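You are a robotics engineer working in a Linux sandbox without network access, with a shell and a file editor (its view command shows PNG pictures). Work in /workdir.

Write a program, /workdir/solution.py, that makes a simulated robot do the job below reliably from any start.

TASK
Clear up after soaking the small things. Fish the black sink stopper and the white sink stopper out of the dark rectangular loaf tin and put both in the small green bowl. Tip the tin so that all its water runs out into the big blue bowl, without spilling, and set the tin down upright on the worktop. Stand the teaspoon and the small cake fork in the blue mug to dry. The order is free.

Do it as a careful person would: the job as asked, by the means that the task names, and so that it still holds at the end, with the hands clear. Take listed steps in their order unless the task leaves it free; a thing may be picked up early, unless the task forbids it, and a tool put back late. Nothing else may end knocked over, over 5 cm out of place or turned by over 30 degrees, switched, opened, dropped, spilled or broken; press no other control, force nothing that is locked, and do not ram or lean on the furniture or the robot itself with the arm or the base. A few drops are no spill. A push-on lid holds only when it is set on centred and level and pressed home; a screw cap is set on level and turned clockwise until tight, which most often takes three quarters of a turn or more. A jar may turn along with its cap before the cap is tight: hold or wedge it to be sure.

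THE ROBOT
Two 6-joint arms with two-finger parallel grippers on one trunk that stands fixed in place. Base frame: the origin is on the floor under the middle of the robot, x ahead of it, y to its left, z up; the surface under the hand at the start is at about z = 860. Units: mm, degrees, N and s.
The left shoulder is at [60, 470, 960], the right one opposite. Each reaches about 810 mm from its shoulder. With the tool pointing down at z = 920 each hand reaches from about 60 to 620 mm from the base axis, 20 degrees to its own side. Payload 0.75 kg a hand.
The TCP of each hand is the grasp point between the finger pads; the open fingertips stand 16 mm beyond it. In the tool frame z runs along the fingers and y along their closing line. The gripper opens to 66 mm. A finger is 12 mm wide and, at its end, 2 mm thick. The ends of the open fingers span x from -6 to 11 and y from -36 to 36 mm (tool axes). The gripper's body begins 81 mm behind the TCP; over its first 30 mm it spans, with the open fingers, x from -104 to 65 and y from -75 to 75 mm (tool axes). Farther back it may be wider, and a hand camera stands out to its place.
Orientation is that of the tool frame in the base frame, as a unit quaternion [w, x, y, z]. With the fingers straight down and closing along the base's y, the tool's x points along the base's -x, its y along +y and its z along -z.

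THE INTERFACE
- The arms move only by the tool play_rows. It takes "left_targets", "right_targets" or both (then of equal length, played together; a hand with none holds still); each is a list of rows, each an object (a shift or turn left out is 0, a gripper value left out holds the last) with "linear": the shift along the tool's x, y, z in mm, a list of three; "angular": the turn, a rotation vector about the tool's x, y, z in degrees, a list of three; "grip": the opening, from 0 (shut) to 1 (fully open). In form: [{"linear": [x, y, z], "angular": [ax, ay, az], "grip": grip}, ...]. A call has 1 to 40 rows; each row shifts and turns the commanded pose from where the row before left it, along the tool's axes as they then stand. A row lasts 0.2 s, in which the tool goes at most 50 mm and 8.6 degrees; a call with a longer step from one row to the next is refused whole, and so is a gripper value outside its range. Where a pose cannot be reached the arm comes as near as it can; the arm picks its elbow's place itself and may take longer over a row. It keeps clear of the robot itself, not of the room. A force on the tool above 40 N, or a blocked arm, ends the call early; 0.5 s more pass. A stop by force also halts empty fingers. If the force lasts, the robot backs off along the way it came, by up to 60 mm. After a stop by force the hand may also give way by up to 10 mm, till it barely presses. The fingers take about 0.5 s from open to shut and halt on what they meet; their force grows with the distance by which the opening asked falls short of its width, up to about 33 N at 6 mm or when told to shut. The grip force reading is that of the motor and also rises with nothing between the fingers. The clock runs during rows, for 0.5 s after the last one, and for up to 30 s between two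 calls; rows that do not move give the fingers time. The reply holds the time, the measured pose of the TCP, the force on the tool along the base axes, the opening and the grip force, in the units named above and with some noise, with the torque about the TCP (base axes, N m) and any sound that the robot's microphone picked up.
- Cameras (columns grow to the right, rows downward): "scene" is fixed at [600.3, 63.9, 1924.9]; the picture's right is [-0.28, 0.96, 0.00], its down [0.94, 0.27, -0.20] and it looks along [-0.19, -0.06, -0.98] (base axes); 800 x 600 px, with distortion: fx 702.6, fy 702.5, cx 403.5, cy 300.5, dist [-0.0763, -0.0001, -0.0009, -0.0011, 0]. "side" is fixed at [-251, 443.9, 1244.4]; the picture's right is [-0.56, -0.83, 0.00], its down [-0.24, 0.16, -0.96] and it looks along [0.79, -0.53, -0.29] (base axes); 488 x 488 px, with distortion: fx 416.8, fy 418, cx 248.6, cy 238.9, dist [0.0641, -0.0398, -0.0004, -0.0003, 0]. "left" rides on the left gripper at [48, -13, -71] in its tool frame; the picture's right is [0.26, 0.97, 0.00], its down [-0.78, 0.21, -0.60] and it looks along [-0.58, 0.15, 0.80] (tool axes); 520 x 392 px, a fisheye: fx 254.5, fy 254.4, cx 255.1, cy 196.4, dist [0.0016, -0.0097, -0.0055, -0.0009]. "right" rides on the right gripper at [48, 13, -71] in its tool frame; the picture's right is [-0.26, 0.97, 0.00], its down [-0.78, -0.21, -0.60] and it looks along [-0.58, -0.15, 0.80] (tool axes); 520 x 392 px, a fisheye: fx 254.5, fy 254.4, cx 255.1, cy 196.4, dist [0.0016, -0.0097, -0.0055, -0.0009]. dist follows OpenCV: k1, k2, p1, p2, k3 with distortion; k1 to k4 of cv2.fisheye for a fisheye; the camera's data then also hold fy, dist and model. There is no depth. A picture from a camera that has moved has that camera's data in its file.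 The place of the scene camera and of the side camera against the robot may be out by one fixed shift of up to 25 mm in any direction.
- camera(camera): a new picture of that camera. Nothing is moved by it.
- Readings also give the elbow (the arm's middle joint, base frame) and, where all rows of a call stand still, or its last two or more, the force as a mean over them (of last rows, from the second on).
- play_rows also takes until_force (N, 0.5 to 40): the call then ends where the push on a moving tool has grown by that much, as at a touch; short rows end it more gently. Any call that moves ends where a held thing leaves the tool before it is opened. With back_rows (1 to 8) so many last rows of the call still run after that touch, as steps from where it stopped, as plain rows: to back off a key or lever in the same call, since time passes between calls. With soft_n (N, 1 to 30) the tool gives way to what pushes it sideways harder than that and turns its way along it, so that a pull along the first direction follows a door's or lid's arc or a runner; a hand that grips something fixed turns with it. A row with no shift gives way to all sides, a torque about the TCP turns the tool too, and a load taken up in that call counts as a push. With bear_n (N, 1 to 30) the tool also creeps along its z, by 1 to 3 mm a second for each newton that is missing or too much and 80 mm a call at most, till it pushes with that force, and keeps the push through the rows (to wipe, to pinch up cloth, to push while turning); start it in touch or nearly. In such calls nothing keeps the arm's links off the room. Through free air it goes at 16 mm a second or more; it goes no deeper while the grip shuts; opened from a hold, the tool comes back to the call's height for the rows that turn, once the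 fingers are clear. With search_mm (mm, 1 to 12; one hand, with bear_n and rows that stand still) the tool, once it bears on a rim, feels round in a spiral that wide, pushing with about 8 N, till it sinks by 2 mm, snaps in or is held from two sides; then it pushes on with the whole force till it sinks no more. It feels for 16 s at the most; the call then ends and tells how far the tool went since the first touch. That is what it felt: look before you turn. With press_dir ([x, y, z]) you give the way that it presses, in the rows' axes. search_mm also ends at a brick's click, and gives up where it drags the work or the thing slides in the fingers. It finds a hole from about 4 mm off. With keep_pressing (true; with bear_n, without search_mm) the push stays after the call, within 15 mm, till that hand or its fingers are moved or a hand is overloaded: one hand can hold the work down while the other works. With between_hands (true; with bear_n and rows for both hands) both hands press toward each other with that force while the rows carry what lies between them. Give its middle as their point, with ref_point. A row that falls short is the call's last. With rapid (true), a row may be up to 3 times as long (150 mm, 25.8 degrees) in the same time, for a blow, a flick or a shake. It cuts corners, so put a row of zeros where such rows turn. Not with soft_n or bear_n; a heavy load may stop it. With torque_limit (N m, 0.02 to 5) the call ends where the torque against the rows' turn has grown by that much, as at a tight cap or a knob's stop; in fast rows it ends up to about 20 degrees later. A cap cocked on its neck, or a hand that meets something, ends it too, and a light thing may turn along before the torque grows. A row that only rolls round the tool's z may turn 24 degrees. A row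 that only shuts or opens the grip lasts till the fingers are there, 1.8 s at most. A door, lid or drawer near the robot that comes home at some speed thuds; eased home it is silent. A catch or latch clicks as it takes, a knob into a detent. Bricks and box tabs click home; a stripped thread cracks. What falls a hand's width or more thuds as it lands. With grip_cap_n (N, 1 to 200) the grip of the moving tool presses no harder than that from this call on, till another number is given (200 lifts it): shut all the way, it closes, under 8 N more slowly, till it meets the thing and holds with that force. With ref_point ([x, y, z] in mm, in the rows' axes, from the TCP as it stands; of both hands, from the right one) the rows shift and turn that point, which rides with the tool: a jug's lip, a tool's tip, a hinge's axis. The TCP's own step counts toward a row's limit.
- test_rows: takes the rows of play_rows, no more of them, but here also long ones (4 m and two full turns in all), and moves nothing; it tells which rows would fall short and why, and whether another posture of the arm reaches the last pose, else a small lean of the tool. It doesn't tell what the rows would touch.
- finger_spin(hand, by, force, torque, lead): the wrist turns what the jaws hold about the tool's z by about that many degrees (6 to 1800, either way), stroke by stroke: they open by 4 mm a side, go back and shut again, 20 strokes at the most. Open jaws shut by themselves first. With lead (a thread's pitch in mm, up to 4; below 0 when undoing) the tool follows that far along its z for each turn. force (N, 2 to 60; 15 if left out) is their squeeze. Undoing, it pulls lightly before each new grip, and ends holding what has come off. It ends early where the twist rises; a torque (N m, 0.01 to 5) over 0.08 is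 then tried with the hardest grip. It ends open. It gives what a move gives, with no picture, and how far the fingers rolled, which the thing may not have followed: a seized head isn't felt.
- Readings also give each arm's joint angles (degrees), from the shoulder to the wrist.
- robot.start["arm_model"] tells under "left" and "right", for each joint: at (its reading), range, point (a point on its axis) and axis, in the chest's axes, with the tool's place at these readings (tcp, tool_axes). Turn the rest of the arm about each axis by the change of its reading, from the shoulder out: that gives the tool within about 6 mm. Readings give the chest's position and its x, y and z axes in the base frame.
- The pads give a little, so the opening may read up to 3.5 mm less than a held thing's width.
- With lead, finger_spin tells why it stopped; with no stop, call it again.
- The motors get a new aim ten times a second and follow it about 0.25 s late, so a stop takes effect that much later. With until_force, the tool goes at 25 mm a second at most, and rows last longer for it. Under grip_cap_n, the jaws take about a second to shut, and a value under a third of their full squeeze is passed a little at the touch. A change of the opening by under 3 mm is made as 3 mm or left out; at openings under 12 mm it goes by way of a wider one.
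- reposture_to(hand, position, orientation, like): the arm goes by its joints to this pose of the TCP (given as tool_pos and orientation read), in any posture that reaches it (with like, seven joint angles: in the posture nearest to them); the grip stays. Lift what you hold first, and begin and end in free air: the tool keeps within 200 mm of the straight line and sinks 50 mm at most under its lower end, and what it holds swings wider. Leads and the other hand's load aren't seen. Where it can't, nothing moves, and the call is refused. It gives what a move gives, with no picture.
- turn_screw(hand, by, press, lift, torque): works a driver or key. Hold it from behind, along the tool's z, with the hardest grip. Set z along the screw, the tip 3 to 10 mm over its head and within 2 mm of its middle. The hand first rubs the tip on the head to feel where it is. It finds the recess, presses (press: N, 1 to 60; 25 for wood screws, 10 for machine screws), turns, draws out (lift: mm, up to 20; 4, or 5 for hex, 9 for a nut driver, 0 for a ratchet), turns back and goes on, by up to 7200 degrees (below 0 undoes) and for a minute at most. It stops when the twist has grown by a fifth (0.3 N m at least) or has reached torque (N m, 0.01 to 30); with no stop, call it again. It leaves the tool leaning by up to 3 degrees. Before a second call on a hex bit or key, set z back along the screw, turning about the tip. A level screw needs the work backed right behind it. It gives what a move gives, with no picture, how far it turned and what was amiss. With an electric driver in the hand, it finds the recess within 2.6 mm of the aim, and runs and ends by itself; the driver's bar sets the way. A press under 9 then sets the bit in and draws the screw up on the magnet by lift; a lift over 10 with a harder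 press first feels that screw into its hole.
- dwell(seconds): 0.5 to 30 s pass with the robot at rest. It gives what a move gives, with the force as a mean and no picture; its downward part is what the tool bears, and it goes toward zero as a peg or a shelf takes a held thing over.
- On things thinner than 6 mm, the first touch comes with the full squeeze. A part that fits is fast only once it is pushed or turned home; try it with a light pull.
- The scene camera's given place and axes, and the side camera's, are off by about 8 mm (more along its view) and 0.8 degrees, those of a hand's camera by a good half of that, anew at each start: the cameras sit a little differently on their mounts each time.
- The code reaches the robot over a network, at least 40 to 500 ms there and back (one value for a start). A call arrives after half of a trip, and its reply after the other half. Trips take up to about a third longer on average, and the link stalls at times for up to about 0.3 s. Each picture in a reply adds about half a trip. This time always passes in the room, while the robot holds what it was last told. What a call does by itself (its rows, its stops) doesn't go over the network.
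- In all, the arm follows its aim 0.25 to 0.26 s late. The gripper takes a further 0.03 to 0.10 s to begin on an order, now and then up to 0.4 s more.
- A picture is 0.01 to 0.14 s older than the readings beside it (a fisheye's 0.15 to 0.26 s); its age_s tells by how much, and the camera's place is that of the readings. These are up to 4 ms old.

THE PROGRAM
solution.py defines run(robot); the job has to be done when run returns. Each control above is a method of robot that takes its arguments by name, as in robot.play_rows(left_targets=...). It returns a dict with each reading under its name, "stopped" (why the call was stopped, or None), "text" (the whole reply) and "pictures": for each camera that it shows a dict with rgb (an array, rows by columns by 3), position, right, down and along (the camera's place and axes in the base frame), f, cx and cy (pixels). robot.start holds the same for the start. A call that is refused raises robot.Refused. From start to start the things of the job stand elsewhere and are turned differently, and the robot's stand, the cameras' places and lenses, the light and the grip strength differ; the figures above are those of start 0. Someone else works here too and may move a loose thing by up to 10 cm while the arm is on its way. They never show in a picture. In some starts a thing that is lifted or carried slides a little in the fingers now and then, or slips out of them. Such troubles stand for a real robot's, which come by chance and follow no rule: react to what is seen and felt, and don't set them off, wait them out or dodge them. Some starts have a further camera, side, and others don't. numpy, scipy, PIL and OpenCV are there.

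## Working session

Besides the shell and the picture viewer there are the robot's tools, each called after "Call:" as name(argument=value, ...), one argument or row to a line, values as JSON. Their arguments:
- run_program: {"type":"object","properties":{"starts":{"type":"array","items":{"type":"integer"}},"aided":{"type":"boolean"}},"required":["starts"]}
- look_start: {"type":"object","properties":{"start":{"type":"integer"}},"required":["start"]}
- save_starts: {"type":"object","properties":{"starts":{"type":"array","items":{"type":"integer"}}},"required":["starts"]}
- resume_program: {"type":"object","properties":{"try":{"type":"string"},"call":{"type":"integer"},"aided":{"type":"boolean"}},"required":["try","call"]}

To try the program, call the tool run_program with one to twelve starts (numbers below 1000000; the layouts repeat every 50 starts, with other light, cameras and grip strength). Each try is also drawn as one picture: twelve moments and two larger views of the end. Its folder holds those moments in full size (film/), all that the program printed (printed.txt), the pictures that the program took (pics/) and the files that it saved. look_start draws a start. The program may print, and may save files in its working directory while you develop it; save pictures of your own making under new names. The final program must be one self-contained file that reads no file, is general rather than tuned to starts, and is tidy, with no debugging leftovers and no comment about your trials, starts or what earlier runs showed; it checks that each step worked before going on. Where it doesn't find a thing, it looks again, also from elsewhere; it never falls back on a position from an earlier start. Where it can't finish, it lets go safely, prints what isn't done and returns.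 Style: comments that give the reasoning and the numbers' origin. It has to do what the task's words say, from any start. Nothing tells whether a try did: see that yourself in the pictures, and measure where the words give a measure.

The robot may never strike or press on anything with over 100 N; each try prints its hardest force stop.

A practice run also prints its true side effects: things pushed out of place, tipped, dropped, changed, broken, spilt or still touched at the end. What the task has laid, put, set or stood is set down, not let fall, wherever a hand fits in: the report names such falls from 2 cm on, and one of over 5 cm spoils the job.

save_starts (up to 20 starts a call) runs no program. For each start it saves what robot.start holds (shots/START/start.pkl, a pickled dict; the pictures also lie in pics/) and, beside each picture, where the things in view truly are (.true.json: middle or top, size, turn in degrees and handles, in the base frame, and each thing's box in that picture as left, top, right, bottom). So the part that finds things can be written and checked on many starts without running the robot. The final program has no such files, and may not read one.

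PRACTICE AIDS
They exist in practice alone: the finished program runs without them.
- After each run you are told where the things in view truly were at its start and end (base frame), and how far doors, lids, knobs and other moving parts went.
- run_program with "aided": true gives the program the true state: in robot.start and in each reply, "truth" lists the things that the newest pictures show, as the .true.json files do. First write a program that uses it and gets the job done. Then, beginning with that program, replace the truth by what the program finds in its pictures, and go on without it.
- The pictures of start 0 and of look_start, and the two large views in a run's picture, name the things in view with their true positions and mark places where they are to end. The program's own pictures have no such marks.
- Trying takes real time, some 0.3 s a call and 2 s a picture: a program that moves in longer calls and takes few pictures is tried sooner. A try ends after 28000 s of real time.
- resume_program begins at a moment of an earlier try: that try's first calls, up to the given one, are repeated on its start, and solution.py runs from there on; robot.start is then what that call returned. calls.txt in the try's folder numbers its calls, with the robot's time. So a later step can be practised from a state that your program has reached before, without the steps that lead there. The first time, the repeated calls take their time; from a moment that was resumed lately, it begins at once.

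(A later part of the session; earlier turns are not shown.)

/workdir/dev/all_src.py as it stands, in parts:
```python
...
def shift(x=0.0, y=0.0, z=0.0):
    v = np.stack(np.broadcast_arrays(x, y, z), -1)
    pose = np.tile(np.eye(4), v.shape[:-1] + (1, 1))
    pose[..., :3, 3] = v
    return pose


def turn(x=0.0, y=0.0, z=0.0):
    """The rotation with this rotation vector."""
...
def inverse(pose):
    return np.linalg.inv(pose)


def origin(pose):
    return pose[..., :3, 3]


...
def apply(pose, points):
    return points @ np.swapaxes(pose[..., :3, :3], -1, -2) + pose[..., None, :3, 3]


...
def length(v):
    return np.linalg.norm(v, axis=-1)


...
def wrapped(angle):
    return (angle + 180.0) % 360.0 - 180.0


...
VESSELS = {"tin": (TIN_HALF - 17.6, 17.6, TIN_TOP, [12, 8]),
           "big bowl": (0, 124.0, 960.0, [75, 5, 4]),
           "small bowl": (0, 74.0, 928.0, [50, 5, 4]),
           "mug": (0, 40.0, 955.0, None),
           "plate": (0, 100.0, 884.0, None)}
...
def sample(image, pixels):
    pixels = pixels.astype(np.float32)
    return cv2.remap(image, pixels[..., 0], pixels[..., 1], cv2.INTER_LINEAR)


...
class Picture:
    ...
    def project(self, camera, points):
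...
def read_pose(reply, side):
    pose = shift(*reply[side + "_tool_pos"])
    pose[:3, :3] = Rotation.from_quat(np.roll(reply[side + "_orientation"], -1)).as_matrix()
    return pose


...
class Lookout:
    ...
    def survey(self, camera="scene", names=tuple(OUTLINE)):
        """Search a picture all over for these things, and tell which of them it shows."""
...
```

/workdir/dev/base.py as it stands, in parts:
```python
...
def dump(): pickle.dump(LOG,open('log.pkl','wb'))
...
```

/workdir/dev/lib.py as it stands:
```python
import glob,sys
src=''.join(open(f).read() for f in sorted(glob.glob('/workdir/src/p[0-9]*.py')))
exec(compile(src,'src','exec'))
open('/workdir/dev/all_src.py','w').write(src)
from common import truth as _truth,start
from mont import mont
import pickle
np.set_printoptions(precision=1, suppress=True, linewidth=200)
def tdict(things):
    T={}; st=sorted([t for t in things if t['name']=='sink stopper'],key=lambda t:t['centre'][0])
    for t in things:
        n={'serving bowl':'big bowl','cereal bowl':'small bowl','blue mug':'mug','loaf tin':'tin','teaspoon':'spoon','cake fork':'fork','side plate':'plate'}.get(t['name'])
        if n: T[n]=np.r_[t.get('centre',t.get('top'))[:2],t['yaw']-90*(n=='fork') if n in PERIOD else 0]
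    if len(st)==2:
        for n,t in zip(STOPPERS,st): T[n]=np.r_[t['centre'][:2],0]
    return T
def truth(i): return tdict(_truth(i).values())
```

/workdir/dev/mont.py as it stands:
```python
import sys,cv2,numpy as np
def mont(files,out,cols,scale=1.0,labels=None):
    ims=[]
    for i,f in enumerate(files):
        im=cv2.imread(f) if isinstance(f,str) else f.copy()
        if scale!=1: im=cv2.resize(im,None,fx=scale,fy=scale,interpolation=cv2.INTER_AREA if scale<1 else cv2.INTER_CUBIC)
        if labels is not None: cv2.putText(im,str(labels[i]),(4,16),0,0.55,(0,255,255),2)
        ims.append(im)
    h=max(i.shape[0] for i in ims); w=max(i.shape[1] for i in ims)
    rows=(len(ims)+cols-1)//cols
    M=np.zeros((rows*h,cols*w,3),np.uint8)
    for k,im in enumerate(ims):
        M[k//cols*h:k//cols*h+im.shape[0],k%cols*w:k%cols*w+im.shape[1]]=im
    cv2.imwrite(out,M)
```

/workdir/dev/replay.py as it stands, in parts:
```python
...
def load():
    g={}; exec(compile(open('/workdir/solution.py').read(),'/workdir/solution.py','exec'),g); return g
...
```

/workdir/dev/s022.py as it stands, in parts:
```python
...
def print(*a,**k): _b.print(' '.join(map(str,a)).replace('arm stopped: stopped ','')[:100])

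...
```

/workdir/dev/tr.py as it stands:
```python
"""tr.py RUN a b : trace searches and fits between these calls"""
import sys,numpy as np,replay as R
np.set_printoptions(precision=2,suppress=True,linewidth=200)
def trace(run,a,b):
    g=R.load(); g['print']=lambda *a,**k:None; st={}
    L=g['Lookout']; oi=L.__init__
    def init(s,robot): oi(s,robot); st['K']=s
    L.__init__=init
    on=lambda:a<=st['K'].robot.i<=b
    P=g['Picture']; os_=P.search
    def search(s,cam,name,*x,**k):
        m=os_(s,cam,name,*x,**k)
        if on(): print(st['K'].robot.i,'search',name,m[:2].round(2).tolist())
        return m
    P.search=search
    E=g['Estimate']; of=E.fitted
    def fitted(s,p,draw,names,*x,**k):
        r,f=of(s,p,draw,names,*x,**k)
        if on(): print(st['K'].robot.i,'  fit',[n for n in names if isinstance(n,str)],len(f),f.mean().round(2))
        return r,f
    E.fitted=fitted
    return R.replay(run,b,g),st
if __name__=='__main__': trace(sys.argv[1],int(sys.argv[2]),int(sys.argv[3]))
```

```bash
cd /workdir/dev; cat t13.py | head -30; cat mkset.py; cat common.py
```

```text
from lib import *
from common import truth as _truth
from multiprocessing import Pool
S=pickle.load(open('scenes.pkl','rb')); ST={r:s for r,i,s,_ in S if s}
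for i in range(40): S.append((f'shot{i}',0,None,dict(start(i),truth=list(_truth(i).values())))); ST[f'shot{i}']=start(i)
import lib
from common import truth as _truth
oed=edge_directions
def one(k):
    run,i,_,r=S[k]
    class Rb:
        start=ST[run]
        def camera(s,camera): return r
    K=Lookout(Rb())
    for a in K.arms.values(): a.read(r)
    K.survey(names=VESSELS); W=K.world; p=K.scene; eye=W.camera('scene',p)
    T=tdict(r['truth']); Z={t['name']:t.get('centre',[0,0,0])[2] for t in r['truth']}
    if 'tin' not in W.lying or 'tin' not in T: return []
    off=W.known['tin'][:2]-T['tin'][:2]
    for n in set(VESSELS)&W.lying:
        px=p.project(eye,apply(W[n],OUTLINE[n][:,0]*([.97,.94,1] if n=='tin' else 1)))
        cv2.polylines(p.clear,[np.round(px).astype(np.int32)],True,0,9)
    out=[]
    for faint in (2,4,7):
        lib.__dict__['edge_directions']=lambda im,f:oed(im,faint)
        for n,tn in (('spoon','teaspoon'),('fork','cake fork')):
            if n not in T or Z[tn]>880: continue
            m=[x for x in p.search(eye,n,*REACHED) if K.plausible(n,x[1:3])]
            o='fork' if n=='spoon' else 'spoon'
            on=lambda x,t:t in T and length(x[1:3]-off-T[t][:2])<60
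from calls import *
# scene pictures taken by surveys, with truth and arm readings
S=[]
for run in sorted(glob.glob('/workdir/runs/0*_start*')):
    run=run.split('/')[-1]
    if int(run[:3])<17: continue
    try: L,M=load(run)
    except Exception: continue
    idx=[i for i,(n,k,r) in enumerate(L) if n=='camera' and k['camera']=='scene' and any('survey' in x for x in M[i]) and r.get('truth')]
    st={k:v for k,v in L[0][2].items()}
    for i in ([idx[0],idx[len(idx)*6//10]] if len(idx)>3 else idx[:1]): S.append((run,i,st if i==idx[0] else None,{**[r for n,k,r in L[:i] if n!="camera"][-1],**L[i][2]}))
pickle.dump(S,open('scenes.pkl','wb')); print(len(S))
import json,glob,pickle,numpy as np
def truth(i):
    T={}
    for f in sorted(glob.glob(f'/workdir/shots/{i}/pics/*.true.json')):
        for t in json.load(open(f))['things']:
            T[(t['name'],tuple(t.get('centre',t.get('top',[]))))]=t
    return T
def start(i): return pickle.load(open(f'/workdir/shots/{i}/start.pkl','rb'))
```

```bash
cd /workdir/dev; cat > t16.py <<'EOF'
from lib import *
from common import truth as _truth
from multiprocessing import Pool
def one(i):
    r=start(i)
    class Rb:
        start=r
        def camera(s,camera): return r
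    K=Lookout(Rb()); K.survey(names=VESSELS); W=K.world; p=K.scene; eye=W.camera('scene',p)
    yaw=[t['yaw'] for t in _truth(i).values() if t['name']=='blue mug']
    if 'mug' not in W.lying or not yaw: return None
    c=p.project(eye,np.r_[W.known['mug'][:2],930][None])[0]
    im=cv2.getRectSubPix(p.rgb[...,::-1].copy(),(130,130),tuple(map(float,c)))
    return i,yaw[0],(255*(im/255)**.7).astype('uint8'),p,eye,W.known['mug']
if __name__=='__main__':
    R=[x for x in Pool(2).map(one,range(40)) if x]; pickle.dump(R,open('mugs.pkl','wb'))
    mont([x[2] for x in R],'z.png',8,1.4,['%d y%d'%x[:2] for x in R])
EOF
sed -i 's/^from lib import \*/from all_src import *\nimport pickle\nfrom common import start\nfrom mont import mont/' t16.py; python -c "import lib"; python t16.py
```

```text
(no output)
```

View /workdir/dev/z.png

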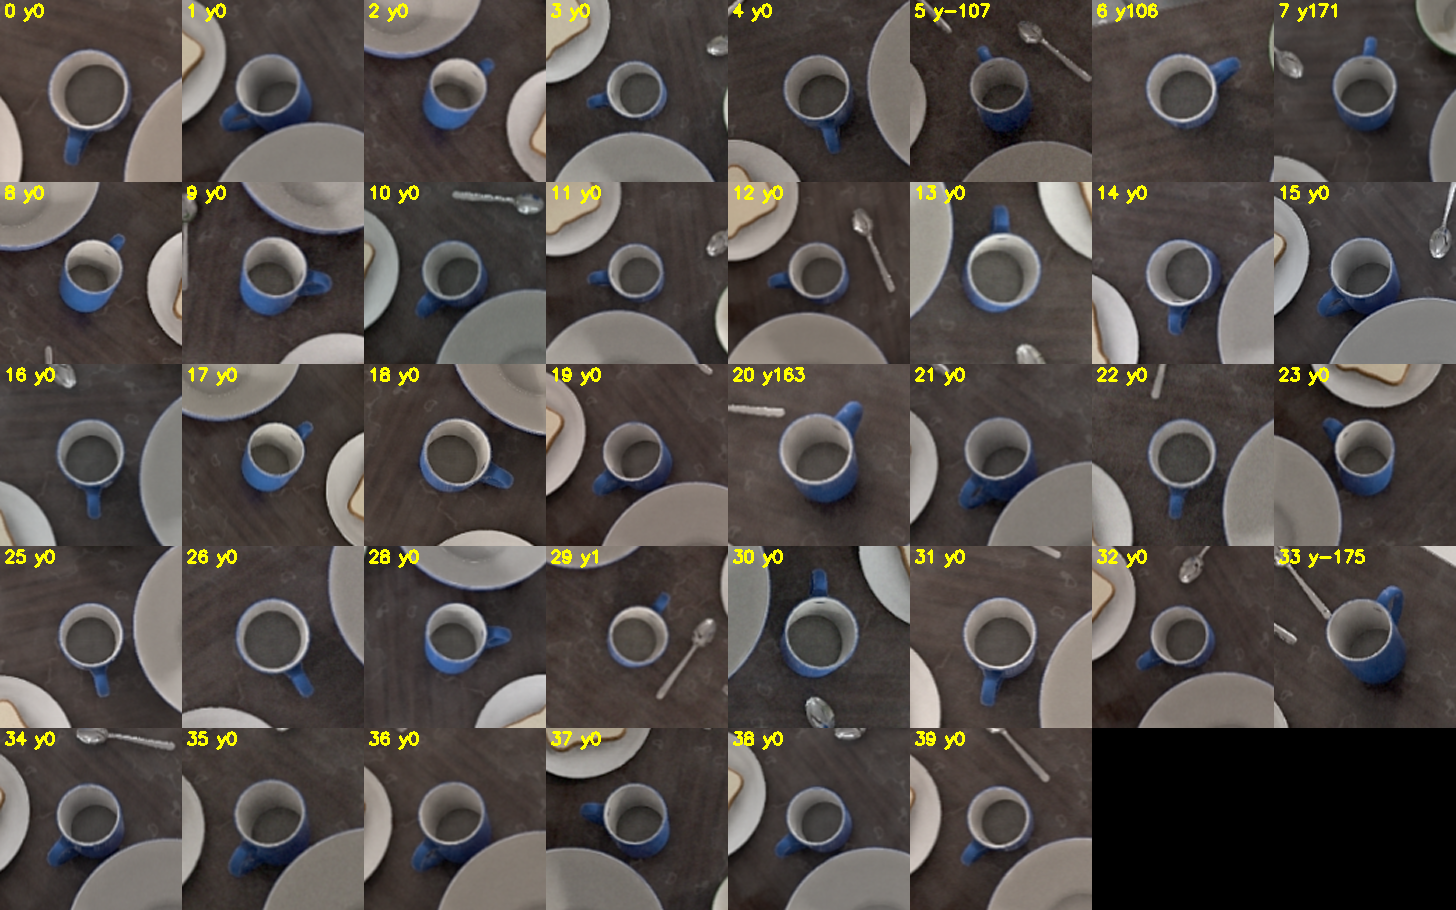

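```bash
cd /workdir/dev; cat > t17.py <<'EOF'
from all_src import *
import pickle
R=pickle.load(open('mugs.pkl','rb'))
for prof in ([(55,0,940),(63,0,933),(67,0,920),(66,0,905)],[(60,0,935),(66,0,920)],[(64,0,925)]):
  out=[]
  for i,yaw,_,p,eye,mug in R:
    az=np.arange(0,360,5.)
    pts=apply(shift(*mug[:2])@turn(z=az),np.array(prof,float))
    rgb=sample(p.rgb,p.project(eye,pts))
    blue=((rgb[...,2]-rgb[...,0])/(rgb.sum(-1)+30)).mean(-1)
    s=blue-(np.roll(blue,4)+np.roll(blue,-4))/2
    k=np.argmax(s); far=np.abs(wrapped(az-az[k]))>20
    out.append((wrapped(az[k]-yaw),s[k],s[far].max()))
  out=np.array(out); print(out[:,0].astype(int)); print(out[:,1].min().round(2),out[:,2].max().round(2),(out[:,1]/out[:,2]).min().round(1))
EOF
python t17.py
```

```text
[ 0  0  0  0  0  2 -1 -1  0  0  0  0  0  0  0  0  0  0  0  0 -3 -5  0  0
  0  0  0 -1  0  0  0  0  0  0  0  0  0  0]
0.28 0.09 3.5
[ 0  0  0  0  0  2 -1 -1  0 -5  0  0  0  0  0  0  0  0  0  0  2  0  0  0
  0  0  0 -1 -5  0  5  0  0  0  0  0  0  0]
0.27 0.14 2.3
[ 0  0  0  0  0  2 -1 -1  0 -5  0  0  0  0 -5  0  0  0  0 -5  2  0  0 -5
  0  0  0 -1 -5  0  0  0 -5  0  0  0  0  0]
0.33 0.12 3.2
```

```bash
cd /workdir/dev; cat inhand.py; python - <<'EOF'
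import pickle
L=pickle.load(open('/workdir/runs/022_start7/rec.pkl','rb'))
print([t for t in L[150][2]['truth'] if 'spoon' in t['name'] or 'tin' in t['name']])
EOF
```

```text
from calls import *
def held(run,want):
    L,M=load(run); out=[]; cur=None
    for i,(n,k,r) in enumerate(L):
        if n!='play_rows': continue
        s='left' if 'left_targets' in k else 'right'; R=read_pose(r,s); w=r[s+'_grip_width']
        T=[t for t in r.get('truth') or [] if 'centre' in t]
        if any('take_hold' in x for x in M[i]) and 1<w<19:
            C=[t for t in T if t['name'] in ('sink stopper','loaf tin','teaspoon','cake fork')]
            t=min(C,key=lambda t:length(np.array(t['centre'])-origin(R))+(60 if (t['name']=='loaf tin')!=any('empty_tin' in x for x in M[i]) else 0))
            cur=dict(name=t['name'],p0=apply(inverse(R),np.array([t['centre']]))[0],rows=[],gf=r[s+'_grasp_force'],i=i); out.append(cur)
        elif cur is not None:
            if any('let_go' in x for x in M[i]) or w>20: cur=None; continue
            C=[apply(inverse(R),np.array([t['centre']]))[0]-cur['p0'] for t in T if t['name']==cur['name']]
            if C: cur['rows'].append((i,min(C,key=length),w))
            if w<1: cur=None
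    for c in out:
        if want in c['name'] and c['rows']:
            D=np.array([d for _,d,_ in c['rows']]); j=np.argmax(length(np.diff(np.r_[[[0,0,0]],D],axis=0)))
            if want=='tin': print(run,c['i'],'gf',c['gf'],' '.join('%d,%d,%d'%tuple(d) for d in D[[0,1,2,-5,-1]] ) if len(D)>4 else D.round().tolist(),'w',sorted({w for *_,w in c['rows']})[::2])
            elif length(D).max()>5: print(run,c['i'],c['name'],'gf',c['gf'],' '.join('%d,%d,%d'%tuple(d) for d in D),'w',[w for *_,w in c['rows']][::3])
if __name__=='__main__':
  for want in sys.argv[2:]:
    for run in sorted(glob.glob('/workdir/runs/'+sys.argv[1]+'*')): held(run.split('/')[-1]+'/',want)
[{'name': 'loaf tin', 'centre': [532.0, 390.0, 895.0], 'size': [250.0, 130.0, 70.0], 'yaw': 0.0, 'tilt': 0, 'foot_top_z': [860.0, 930.0]}, {'name': 'teaspoon', 'centre': [507.0, -13.0, 974.0], 'size': [140.0, 29.0, 14.0], 'yaw': -114.0, 'tilt': 78, 'foot_top_z': [904.0, 1043.0], 'handles': [[509.0, -9.0, 993.0]]}]
```

```bash
cd /workdir/dev; python inhand.py 019 spoon fork stopper 2>&1 | cut -c1-170 | head -50; python inhand.py 022 spoon fork stopper 2>&1 | cut -c1-170 | head -40
```

```text
019_start10/ 121 teaspoon gf 33.3 0,-2,0 0,-9,-6 0,-9,-6 -1,-11,-7 -1,-11,-6 w [7.2, 7.2]
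019_start12/ 124 teaspoon gf 33.0 -1,0,0 -15,-16,11 -16,-18,11 -15,-22,10 -16,-24,9 w [7.0, 7.0]
019_start20/ 121 teaspoon gf 32.4 -1,0,0 12,-14,4 13,-16,5 12,-19,5 12,-21,5 w [7.1, 7.1]
019_start22/ 151 teaspoon gf 33.0 7,-10,72 w [0.0]
019_start22/ 166 teaspoon gf 33.1 0,-1,0 -6,7,1 -5,7,1 -6,9,1 -6,10,1 w [7.0, 7.0]
019_start29/ 120 teaspoon gf 21.9 -3,0,-1 -4,-17,0 -5,-18,0 -5,-18,1 -6,-19,0 w [7.6, 7.6]
019_start31/ 122 teaspoon gf 22.3 1,0,0 2,5,-2 2,6,-2 2,6,-2 3,6,-3 w [7.4, 7.4]
019_start33/ 124 teaspoon gf 32.1 0,0,0 -5,5,-1 -6,4,-1 -6,5,-1 -7,6,-2 -7,6,-2 w [7.3, 7.3]
019_start39/ 137 teaspoon gf 28.0 0,0,0 -3,1,1 -3,2,1 -4,3,1 -4,4,1 w [7.3, 7.3]
019_start5/ 147 teaspoon gf 33.7 0,0,-1 3,-14,-1 4,-16,-1 -97,13,94 w [6.9, 0.0]
019_start7/ 142 teaspoon gf 27.2 0,0,0 8,-10,1 7,-11,0 5,-11,0 4,-11,0 w [7.6, 7.2]
019_start9/ 119 teaspoon gf 32.5 4,-9,9 0,-19,-5 0,-21,-5 -2,-26,-6 -1,-28,-6 w [7.7, 7.7]
019_start10/ 150 cake fork gf 32.8 0,-1,0 1,-12,-1 1,-12,-2 0,-13,-2 0,-14,-2 w [8.8, 8.8]
019_start12/ 166 cake fork gf 32.7 0,0,0 3,-22,-7 5,-22,-7 4,-25,-7 2,-28,-7 1,-29,-8 w [8.8, 8.8]
019_start20/ 150 cake fork gf 32.3 0,0,0 10,-12,6 10,-13,6 10,-15,6 10,-19,5 11,-21,5 w [8.8, 8.8]
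019_start22/ 195 cake fork gf 33.2 0,0,0 -2,-8,6 -1,-9,6 0,-10,5 1,-10,7 w [9.0, 9.0]
019_start29/ 149 cake fork gf 21.6 0,0,0 -8,-12,-8 -8,-12,-8 -8,-11,-8 -12,-10,-8 -13,-9,-7 w [9.0, 9.0]
019_start31/ 151 cake fork gf 22.2 0,0,0 0,-5,-2 0,-5,-2 0,-5,-2 -1,-6,-2 -1,-7,-2 w [9.0, 9.0]
019_start33/ 154 cake fork gf 31.8 0,-1,0 -7,3,-1 -6,4,-1 -7,4,-2 -7,5,-1 w [8.8, 8.8]
019_start39/ 166 cake fork gf 27.7 0,0,0 4,0,1 3,0,1 3,0,1 4,-1,1 4,-2,2 w [9.0, 9.0]
019_start5/ 207 cake fork gf 33.0 2,-1,8 8,-9,11 9,-11,11 9,-13,11 8,-14,11 w [8.6, 8.6]
019_start9/ 148 cake fork gf 32.4 0,-2,0 6,-22,4 5,-23,4 6,-25,4 5,-29,3 4,-31,3 w [8.8, 8.8]
019_start10/ 18 sink stopper gf 32.7 0,0,0 0,4,0 0,4,0 0,4,0 0,5,0 w [12.8, 12.8]
019_start10/ 44 sink stopper gf 32.9 0,0,0 4,0,-1 4,0,-2 5,0,-1 4,0,-2 w [13.3, 13.3]
019_start12/ 45 sink stopper gf 32.8 0,0,0 3,-2,-2 3,-2,-1 4,-2,-2 4,-1,-1 w [14.2, 14.2]
019_start20/ 44 sink stopper gf 32.3 0,0,0 5,0,-1 4,0,0 4,0,-1 4,0,-1 w [14.1, 14.1]
019_start31/ 18 sink stopper gf 22.2 0,0,0 -3,-2,-1 -3,-2,-1 -2,-2,-2 -2,-1,-1 w [13.4, 13.3]
019_start31/ 44 sink stopper gf 22.4 0,-2,1 -4,-6,-3 -5,-5,-4 -4,-4,-4 -4,-3,-4 w [14.5, 14.5]
019_start5/ 38 sink stopper gf 32.3 -1,-1,0 -1,-4,0 0,-4,0 0,-4,0 0,-4,0 w [13.4, 13.4]
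019_start7/ 18 sink stopper gf 27.6 0,0,0 2,4,-2 1,3,-2 1,3,-1 0,3,-1 w [14.1, 14.1]
019_start9/ 18 sink stopper gf 31.5 0,2,0 -4,3,0 -4,2,0 -4,2,0 -4,2,0 w [14.0, 14.0]
022_start13/ 139 teaspoon gf 30.0 0,1,0 -9,6,-1 -7,6,-1 -3,6,0 -2,7,0 w [7.6, 7.6]
022_start14/ 139 teaspoon gf 33.2 -1,1,0 3,7,0 2,8,0 3,10,0 3,10,-1 w [7.6, 7.2]
022_start15/ 147 teaspoon gf 33.2 0,-2,0 -2,-9,2 -2,-9,2 -2,-11,2 -2,-12,2 w [7.1, 7.1]
022_start16/ 136 teaspoon gf 33.2 0,1,0 -1,-14,-3 -2,-14,-3 -5,-14,-3 -8,-13,-4 w [7.3, 7.3]
022_start18/ 141 teaspoon gf 25.0 0,0,0 -2,-1,5 -3,-1,6 -4,-1,6 -6,-1,6 w [7.7, 7.7]
022_start19/ 137 teaspoon gf 33.1 0,2,1 -10,16,-3 -11,18,-3 -11,21,-4 -11,22,-4 w [7.3, 7.3]
022_start5/ 163 teaspoon gf 32.1 0,-2,1 65,-106,195 w [1.1]
022_start5/ 225 teaspoon gf 32.6 15,42,164 -221,141,69 -203,145,59 -134,138,39 -103,139,29 -235,139,74 -270,140,85 -184,308,300 -225,135,100 -195,140,87 -127,133,67 -91,1
022_start5/ 268 teaspoon gf 32.7 -1,3,0 -4,10,-9 -4,11,-10 -4,14,-10 -3,14,-9 w [7.1, 7.3]
022_start7/ 137 teaspoon gf 26.6 1,0,1 6,-3,3 6,-2,2 4,-1,2 4,-2,1 4,-2,2 w [7.6, 7.6]
022_start11/ 167 cake fork gf 23.3 0,0,0 -2,0,-2 -2,0,-2 -3,1,-2 -4,1,-2 -4,1,-2 w [9.0, 9.0]
022_start13/ 169 cake fork gf 29.7 0,0,0 2,-3,4 3,-4,3 7,-3,4 7,-4,3 w [8.8, 8.8]
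022_start14/ 168 cake fork gf 33.7 0,1,0 -5,12,10 -5,13,9 -5,14,9 -4,16,9 w [8.6, 8.6]
022_start15/ 177 cake fork gf 33.0 0,0,2 -5,-6,7 -4,-7,7 -7,-7,8 -7,-9,7 w [8.8, 8.8]
022_start16/ 165 cake fork gf 33.4 0,0,0 -12,0,-10 -14,1,-11 -17,4,-12 -17,5,-11 w [8.7, 8.7]
022_start17/ 173 cake fork gf 20.9 0,-2,0 6,0,4 6,0,4 7,-1,4 8,-2,4 10,-3,5 w [9.1, 9.1]
022_start18/ 181 cake fork gf 24.8 0,0,0 5,5,6 5,5,5 7,4,6 7,5,6 w [8.8, 8.8]
022_start19/ 167 cake fork gf 32.9 0,1,0 -11,16,-3 -11,16,-3 -13,18,-3 -12,21,-4 -13,23,-4 w [8.9, 8.9]
022_start7/ 169 cake fork gf 26.5 0,0,3 -5,-7,0 -5,-7,0 -6,-6,0 -8,-6,0 -9,-5,0 w [8.7, 8.7]
022_start15/ 60 sink stopper gf 33.5 0,0,0 -1,-3,-2 -2,-3,-1 -2,-3,-2 -2,-3,-1 w [13.9, 13.9]
022_start16/ 59 sink stopper gf 33.0 0,1,0 0,5,1 0,4,1 -1,3,1 -1,3,1 w [13.2, 13.2]
022_start17/ 33 sink stopper gf 21.4 0,1,0 -1,0,-2 -1,-2,-2 -2,-3,-2 -2,-2,-1 w [13.8, 13.8]
022_start17/ 69 sink stopper gf 20.5 0,0,0 0,-4,-2 0,-6,-3 0,-6,-2 0,-6,-2 w [13.3, 13.3]
022_start18/ 63 sink stopper gf 24.9 0,0,0 -3,-2,0 -4,-3,-1 -5,-3,0 -4,-3,-1 w [13.3, 13.3]
022_start5/ 69 sink stopper gf 32.8 0,0,0 0,-5,0 0,-5,0 0,-5,0 1,-4,0 w [13.9, 13.9]
```

```bash
cd /workdir/dev; cat > rel.py <<'EOF'
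from calls import *
for run in sorted(sum([glob.glob('/workdir/runs/'+a+'*') for a in sys.argv[1:]],[])):
    run=run.split('/')[-1]; L,M=load(run); mug=None; out=[]
    for i,(n,k,r) in enumerate(L):
        for t in r.get('truth') or []:
            if t['name']=='blue mug': mug=np.array(t['top'])
        if n=='play_rows' and any('stand_cut' in x for x in M[i]) and any('let_go' in x for x in M[i]):
            js=[j for j in range(i-14,i) if L[j][0]=='camera' and any('close_in' in x for x in M[j]) and any('bring' in x for x in M[j])]
            txt=[]
            for j in (js[0],js[-1]):
                C=[t for t in L[j][2]['truth'] if t['name'] in('teaspoon','cake fork') and t['centre'][2]>900]
                if not C: txt.append('?'); continue
                t=max(C,key=lambda t:t['centre'][2]); txt.append('%s %s z%d t%d'%(t['name'][:3],(np.array(t['centre'])-mug)[:2].astype(int),t['foot_top_z'][0],t['tilt']))
            out.append(' '.join(txt)+' sc%d'%sum(L[j][1]['camera']=='scene' for j in js))
    print(run,*out,sep=' | ')
EOF
python rel.py 019 022
```

```text
019_start10 | tea [6 0] z976 t81 tea [5 1] z871 t81 sc3 | cak [-3  0] z983 t169 cak [-2  1] z878 t169 sc3
019_start11 | tea [13  0] z976 t76 tea [12  3] z875 t76 sc3 | cak [6 1] z973 t164 cak [7 1] z881 t165 sc3
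019_start12 | tea [-3 11] z970 t75 tea [-2 12] z874 t75 sc3 | cak [-3  0] z981 t169 cak [-4  1] z875 t169 sc3
019_start20 | tea [7 6] z976 t82 tea [10  4] z875 t82 sc3 | cak [-3  2] z986 t170 cak [0 0] z881 t170 sc2
019_start22 | tea [ 1 -2] z985 t86 tea [0 2] z869 t86 sc3 | cak [ 0 -4] z993 t170 cak [2 0] z881 t169 sc3
019_start29 | tea [7 5] z974 t81 tea [8 5] z878 t81 sc3 | cak [0 0] z985 t170 cak [0 1] z882 t170 sc3
019_start31 | tea [ 2 -2] z974 t85 tea [ 2 -1] z873 t85 sc3 | cak [ 0 -2] z981 t169 cak [ 0 -2] z878 t169 sc3
019_start33 | tea [11 -2] z979 t76 tea [12 -3] z874 t75 sc3 | cak [ 5 -2] z987 t164 cak [ 6 -1] z882 t163 sc3
019_start39 | tea [2 2] z976 t87 tea [1 0] z874 t87 sc3 | cak [ 2 -1] z983 t170 cak [-2  1] z879 t169 sc3
019_start5 | cak [29 13] z959 t174 cak [28  8] z884 t176 sc3
019_start7 | tea [12  2] z977 t88 tea [14  6] z877 t88 sc3
019_start9 | tea [15  9] z961 t91 tea [19  7] z878 t93 sc3 | cak [7 5] z979 t168 cak [8 3] z877 t168 sc3
022_start11 | tea [11 -2] z976 t76 tea [11  3] z871 t76 sc3 | cak [6 0] z973 t164 cak [3 1] z880 t165 sc3
022_start13 | tea [-4 -1] z975 t85 tea [0 1] z874 t86 sc3 | cak [-5 -1] z982 t169 cak [ 1 -2] z882 t169 sc3
022_start14 | tea [4 6] z981 t82 tea [4 7] z877 t81 sc3 | cak [ 4 -2] z979 t176 cak [ 5 -1] z874 t175 sc3
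022_start15 | tea [-2  0] z976 t87 tea [0 2] z876 t87 sc3 | cak [-2  3] z980 t173 cak [1 1] z880 t174 sc3
022_start16 | tea [7 1] z984 t80 tea [8 2] z879 t80 sc3 | cak [ 1 -1] z985 t169 cak [-2  0] z879 t169 sc2
022_start17 | tea [11  2] z965 t75 tea [9 2] z871 t75 sc2 | cak [5 1] z984 t165 cak [5 1] z878 t164 sc3
022_start18 | tea [16  4] z952 t69 tea [17  2] z881 t71 sc2 | cak [9 1] z968 t164 cak [ 7 -2] z886 t165 sc3
022_start19 | tea [ 4 -1] z977 t80 tea [7 1] z872 t80 sc3 | cak [-2 -2] z983 t169 cak [-3 -1] z878 t169 sc3
022_start5 | cak [12 -2] z984 t169 cak [10  0] z871 t169 sc3 | tea [3 1] z969 t102 tea [ 2 -1] z886 t100 sc2
022_start7 | tea [ 5 15] z974 t78 tea [17 20] z879 t79 sc4 | cak [4 4] z981 t177 cak [7 2] z877 t177 sc3
```

```bash
cd /workdir/dev; cp s022.py ../solution.py; python calls.py 022_start7 136 156 teaspoon | cut -c1-170; python tr.py 022_start7 139 153 | head -40; python why.py 022_start7,140,1 022_start7,141,1,mug 022_start7,143,1 022_start7,144,1,mug 022_start7,146,1 022_start7,147,1,mug >/dev/null
```

```text
136 do_chore:1302>stand_cut>touch_dow t283 n1 [373,-197,876] lag [0,0,0,0,0,0] q [41,12,112,1,42,1] w 25.8 F [-8,-6,1] [ 402 -164  867] y43 t0 
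137 do_chore:1302>stand_cut>take_hold>grip t284 n2 [374,-198,876] lag [0,-1,0,0,0,0] q [41,12,113,1,42,1] w 7.6 F [-4,-3,0] [ 404 -166  867] y42 t0 
138 do_chore:1302>stand_cut>bring>rise>glide t287 n12 [374,-196,1040] lag [2,2,-16,-2,1,0] q [41,3,90,1,75,1] w 7.6 F [3,1,-8] [ 403 -164 1027] y42 t6 
139 do_chore:1302>stand_cut>bring>swing t293 n26 [494,-20,1119] lag [-3,1,-4,-1,0,1] q [37,24,63,41,47,133] w 7.6 F [-11,-8,-2] [ 495  -18 1079] y-107 t78 
142 do_chore:1302>stand_cut>bring>close_in>glide t296 n7 [498,-16,1086] lag [0,0,1,-1,0,0] q [37,25,68,45,42,128] w 7.6 F [2,-1,6] [ 499  -15 1045] y-108 t78 
145 do_chore:1302>stand_cut>bring>close_in>glide t300 n9 [499,-14,1020] lag [-1,1,1,-1,-1,0] q [37,28,77,57,35,113] w 7.6 F [1,0,6] [500 -14 978] y-111 t79 
148 do_chore:1302>stand_cut>bring>close_in>glide t303 n5 [506,-13,1015] lag [-2,0,-5,-1,0,0] q [37,29,75,57,36,114] w 7.6 F [-16,-10,-2] [507 -13 974] y-114 t78 
151 do_chore:1302>stand_cut>bring>close_in>glide t306 n7 [510,-10,992] lag [0,1,0,-1,0,0] q [37,32,77,64,34,106] w 7.6 F [1,1,5] [511 -10 950] y-110 t79 
154 do_chore:1302>stand_cut>let_go>grip t308 n2 [510,-12,989] lag [-1,0,-3,-1,0,0] q [37,32,77,64,34,106] w 26.6 F [4,2,4] [511  -7 935] y-107 t78 
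155 do_chore:1304>withdraw>park>rise>glide t311 n8 [513,-10,1057] lag [4,2,-30,-2,2,0] q [37,30,65,47,43,127] w 26.6 F [1,1,-8] [511  -7 935] y-107 t78 
156 do_chore:1304>withdraw>park>swing t316 n21 [251,-558,1150] lag [4,0,-1,0,0,0] q [-25,-24,97,0,109,4] w 65.4 F [10,-3,7] [511  -7 935] y-107 t78 
140   fit ['big bowl', 'small bowl', 'tin'] 173 0.89
141   fit ['scene', 'big bowl', 'fork', 'plate', 'small bowl', 'tin'] 375 0.88
141 search mug [[0.99, 495.3, -29.64, 0.0]]
141   fit ['scene', 'mug'] 26 1.0
143   fit ['big bowl', 'small bowl', 'tin'] 185 0.86
144   fit ['scene', 'big bowl', 'fork', 'plate', 'small bowl', 'tin'] 375 0.87
144 search mug [[0.93, 498.39, -29.76, 0.0]]
144   fit ['scene', 'mug'] 22 1.0
146   fit ['big bowl', 'small bowl', 'tin'] 158 0.82
147   fit ['scene', 'big bowl', 'fork', 'plate', 'small bowl', 'tin'] 370 0.87
147 search mug [[0.71, 508.66, -27.67, 0.0]]
147   fit ['scene', 'mug'] 21 0.62
149   fit ['big bowl', 'small bowl', 'tin'] 153 0.82
150   fit ['scene', 'big bowl', 'fork', 'plate', 'small bowl', 'tin'] 368 0.87
150 search mug [[0.61, 510.47, -28.61, 0.0]]
150   fit ['scene', 'mug'] 16 0.44
152   fit ['big bowl', 'small bowl', 'tin'] 121 0.86
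153   fit ['scene', 'big bowl', 'fork', 'plate', 'small bowl', 'tin'] 364 0.87
ended: End end
```

View /workdir/dev/z.png

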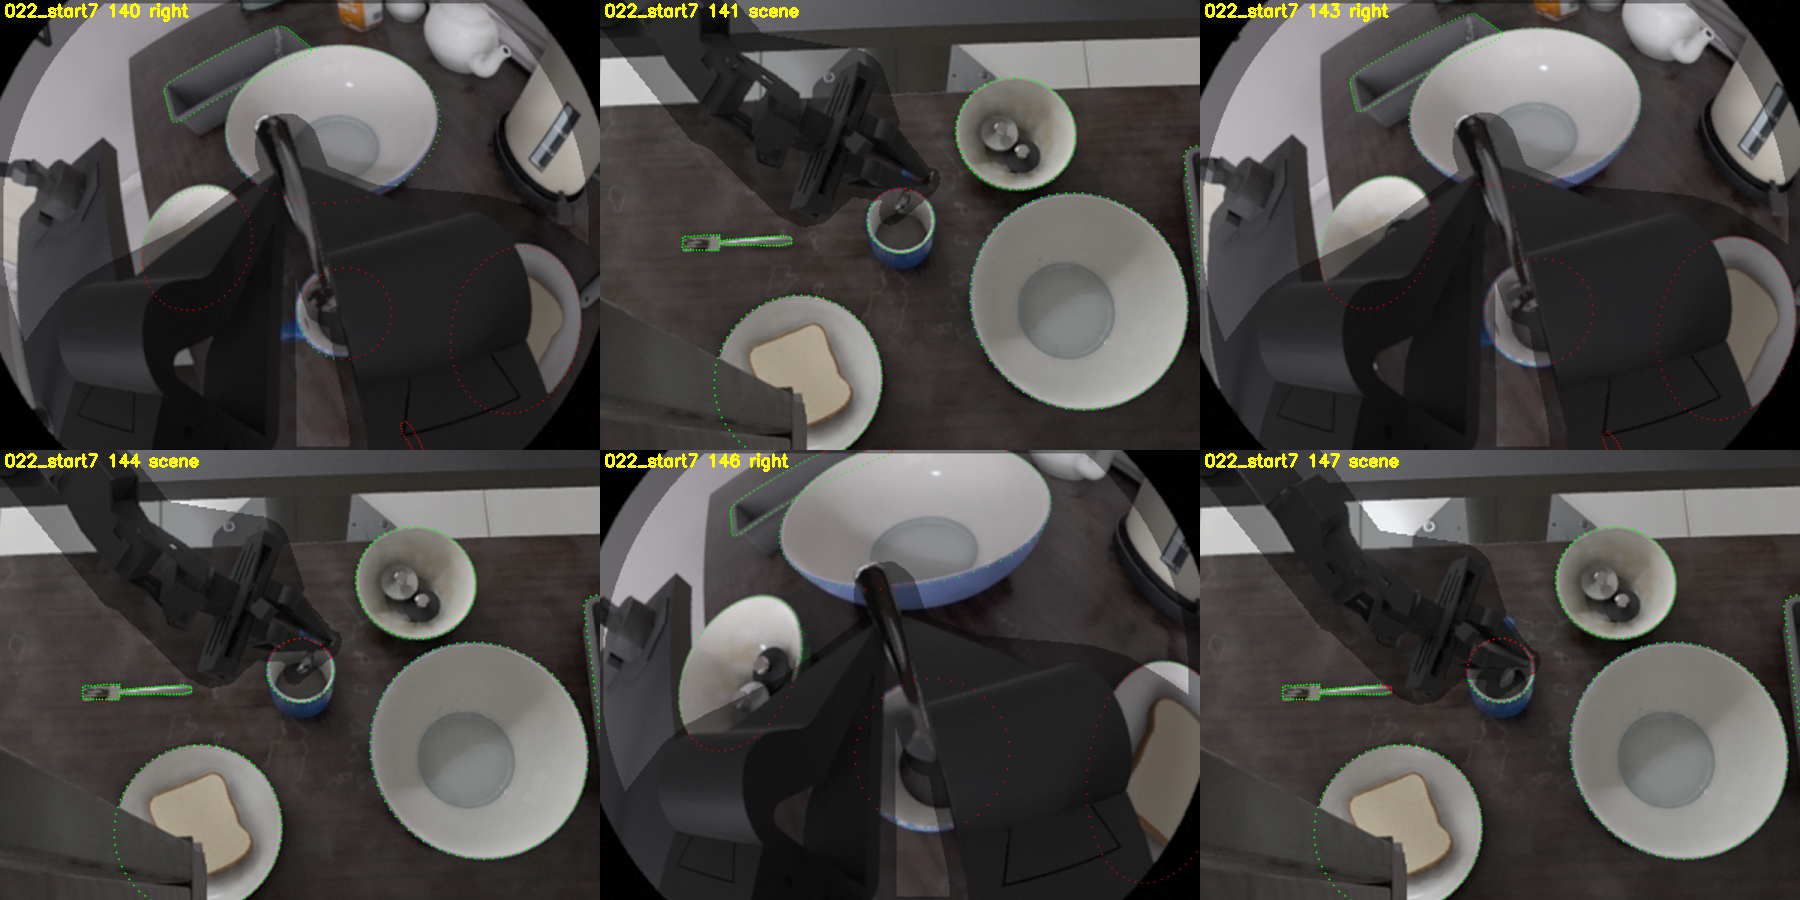

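```bash
cd /workdir/dev; cat > slide.py <<'EOF'
"""true rotation of a held piece against the tool's reading, during the first lift and at the end"""
from calls import *
for run in sorted(sum([glob.glob('/workdir/runs/'+a+'*') for a in sys.argv[1:]],[])):
    run=run.split('/')[-1]
    try: L,M=load(run)
    except: continue
    out=[]
    for i,(n,k,r) in enumerate(L[:-2]):
        if n=='play_rows' and any('take_hold' in x for x in M[i]) and L[i+1][0]=='play_rows' and not any('take_hold' in x for x in M[i+1]):
            s='left' if 'left_targets' in k else 'right'
            if not 1<r[s+'_grip_width']<19 or any('empty_tin' in x for x in M[i]): continue
            R0=read_pose(r,s); r1=L[i+1][2]; R1=read_pose(r1,s)
            C=lambda r,R:min([t for t in r['truth'] if t['name'] in('sink stopper','teaspoon','cake fork')],key=lambda t:length(np.array(t['centre'])-origin(R)),default=None)
            a,b=C(r,R0),C(r1,R1)
            if not a or not b: continue
            d=apply(inverse(R1),np.array([b['centre']]))[0]-apply(inverse(R0),np.array([a['centre']]))[0]
            if length(d)>3.5 or abs(a['tilt']-b['tilt'])>5: out.append('%d %s t%d>%d %s w%.1f'%(i,a['name'][-5:],a['tilt'],b['tilt'],d.round(),r1[s+'_grip_width']))
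    if out: print(run,*out,sep=' | ')
EOF
python slide.py 01 022; python calls.py 019_start9 117 132 teaspoon | cut -c1-170
```

```text
017_start3 | 118  fork t90>89 [ 22.  -4. 105.] w0.0 | 161 spoon t3>5 [-53.  -2. 156.] w18.9 | 190 spoon t13>18 [-36.   8.  77.] w0.0
017_start4 | 118  fork t89>89 [ 22.   2. 167.] w18.2 | 187 spoon t7>18 [127.   8. 167.] w8.1
017_start5 | 161 spoon t2>1 [ 1. -4.  1.] w7.6
017_start6 | 148 spoon t10>12 [ 1. -3.  0.] w7.1
018_start3 | 148 spoon t1>3 [-3. -2.  0.] w7.6
019_start22 | 151 spoon t6>13 [  7. -10.  73.] w0.0
019_start5 | 207  fork t90>100 [ 2. -1.  8.] w8.6
019_start9 | 119 spoon t1>12 [  4. -10.   9.] w7.7
022_start5 | 163 spoon t54>81 [-1. -3.  2.] w1.1 | 225 spoon t176>89 [-42. -21.   6.] w8.8
022_start7 | 137 spoon t0>6 [2. 0. 2.] w7.6
117 attempt:1255>stand_cut>touch_dow>glide t222 n6 [390,-11,891] lag [3,0,4,0,0,0] q [48,34,77,23,52,-53] w 30.2 F [8,8,13] [378  36 867] y98 t0 
118 attempt:1255>stand_cut>touch_dow t223 n1 [390,-11,892] lag [0,0,0,0,0,0] q [48,34,77,23,52,-53] w 30.2 F [-14,-14,1] [378  36 867] y98 t0 
119 attempt:1255>stand_cut>take_hold>grip t224 n2 [391,-12,890] lag [0,-1,-1,-1,0,0] q [48,34,77,22,52,-53] w 7.6 F [-6,-6,4] [381  36 867] y98 t1 
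120 attempt:1255>stand_cut>bring>rise>glide t227 n13 [368,-32,1046] lag [4,2,-27,-2,2,0] q [48,24,62,19,78,-47] w 7.7 F [1,1,-9] [ 363   15 1011] y97 t12 
121 attempt:1255>stand_cut>bring>swing t232 n21 [511,-25,1121] lag [2,1,-6,-1,0,-1] q [51,24,62,-30,44,-133] w 7.7 F [7,8,7] [ 517   -5 1076] y-3 t91 
124 attempt:1255>stand_cut>bring>close_in>glide t235 n7 [511,-23,1076] lag [0,4,-11,-2,1,0] q [51,25,70,-35,37,-126] w 7.7 F [7,11,5] [ 515   -1 1031] y7 t91 
127 attempt:1255>stand_cut>bring>close_in>glide t238 n8 [511,-32,1028] lag [-1,1,-5,-1,0,0] q [51,25,80,-49,28,-108] w 7.7 F [3,6,5] [514  -4 983] y54 t93 
130 attempt:1255>stand_cut>bring>close_in>glide t241 n7 [516,-32,992] lag [2,0,1,0,-1,0] q [51,28,82,-59,26,-98] w 7.7 F [0,0,6] [519  -3 949] y44 t93 
```

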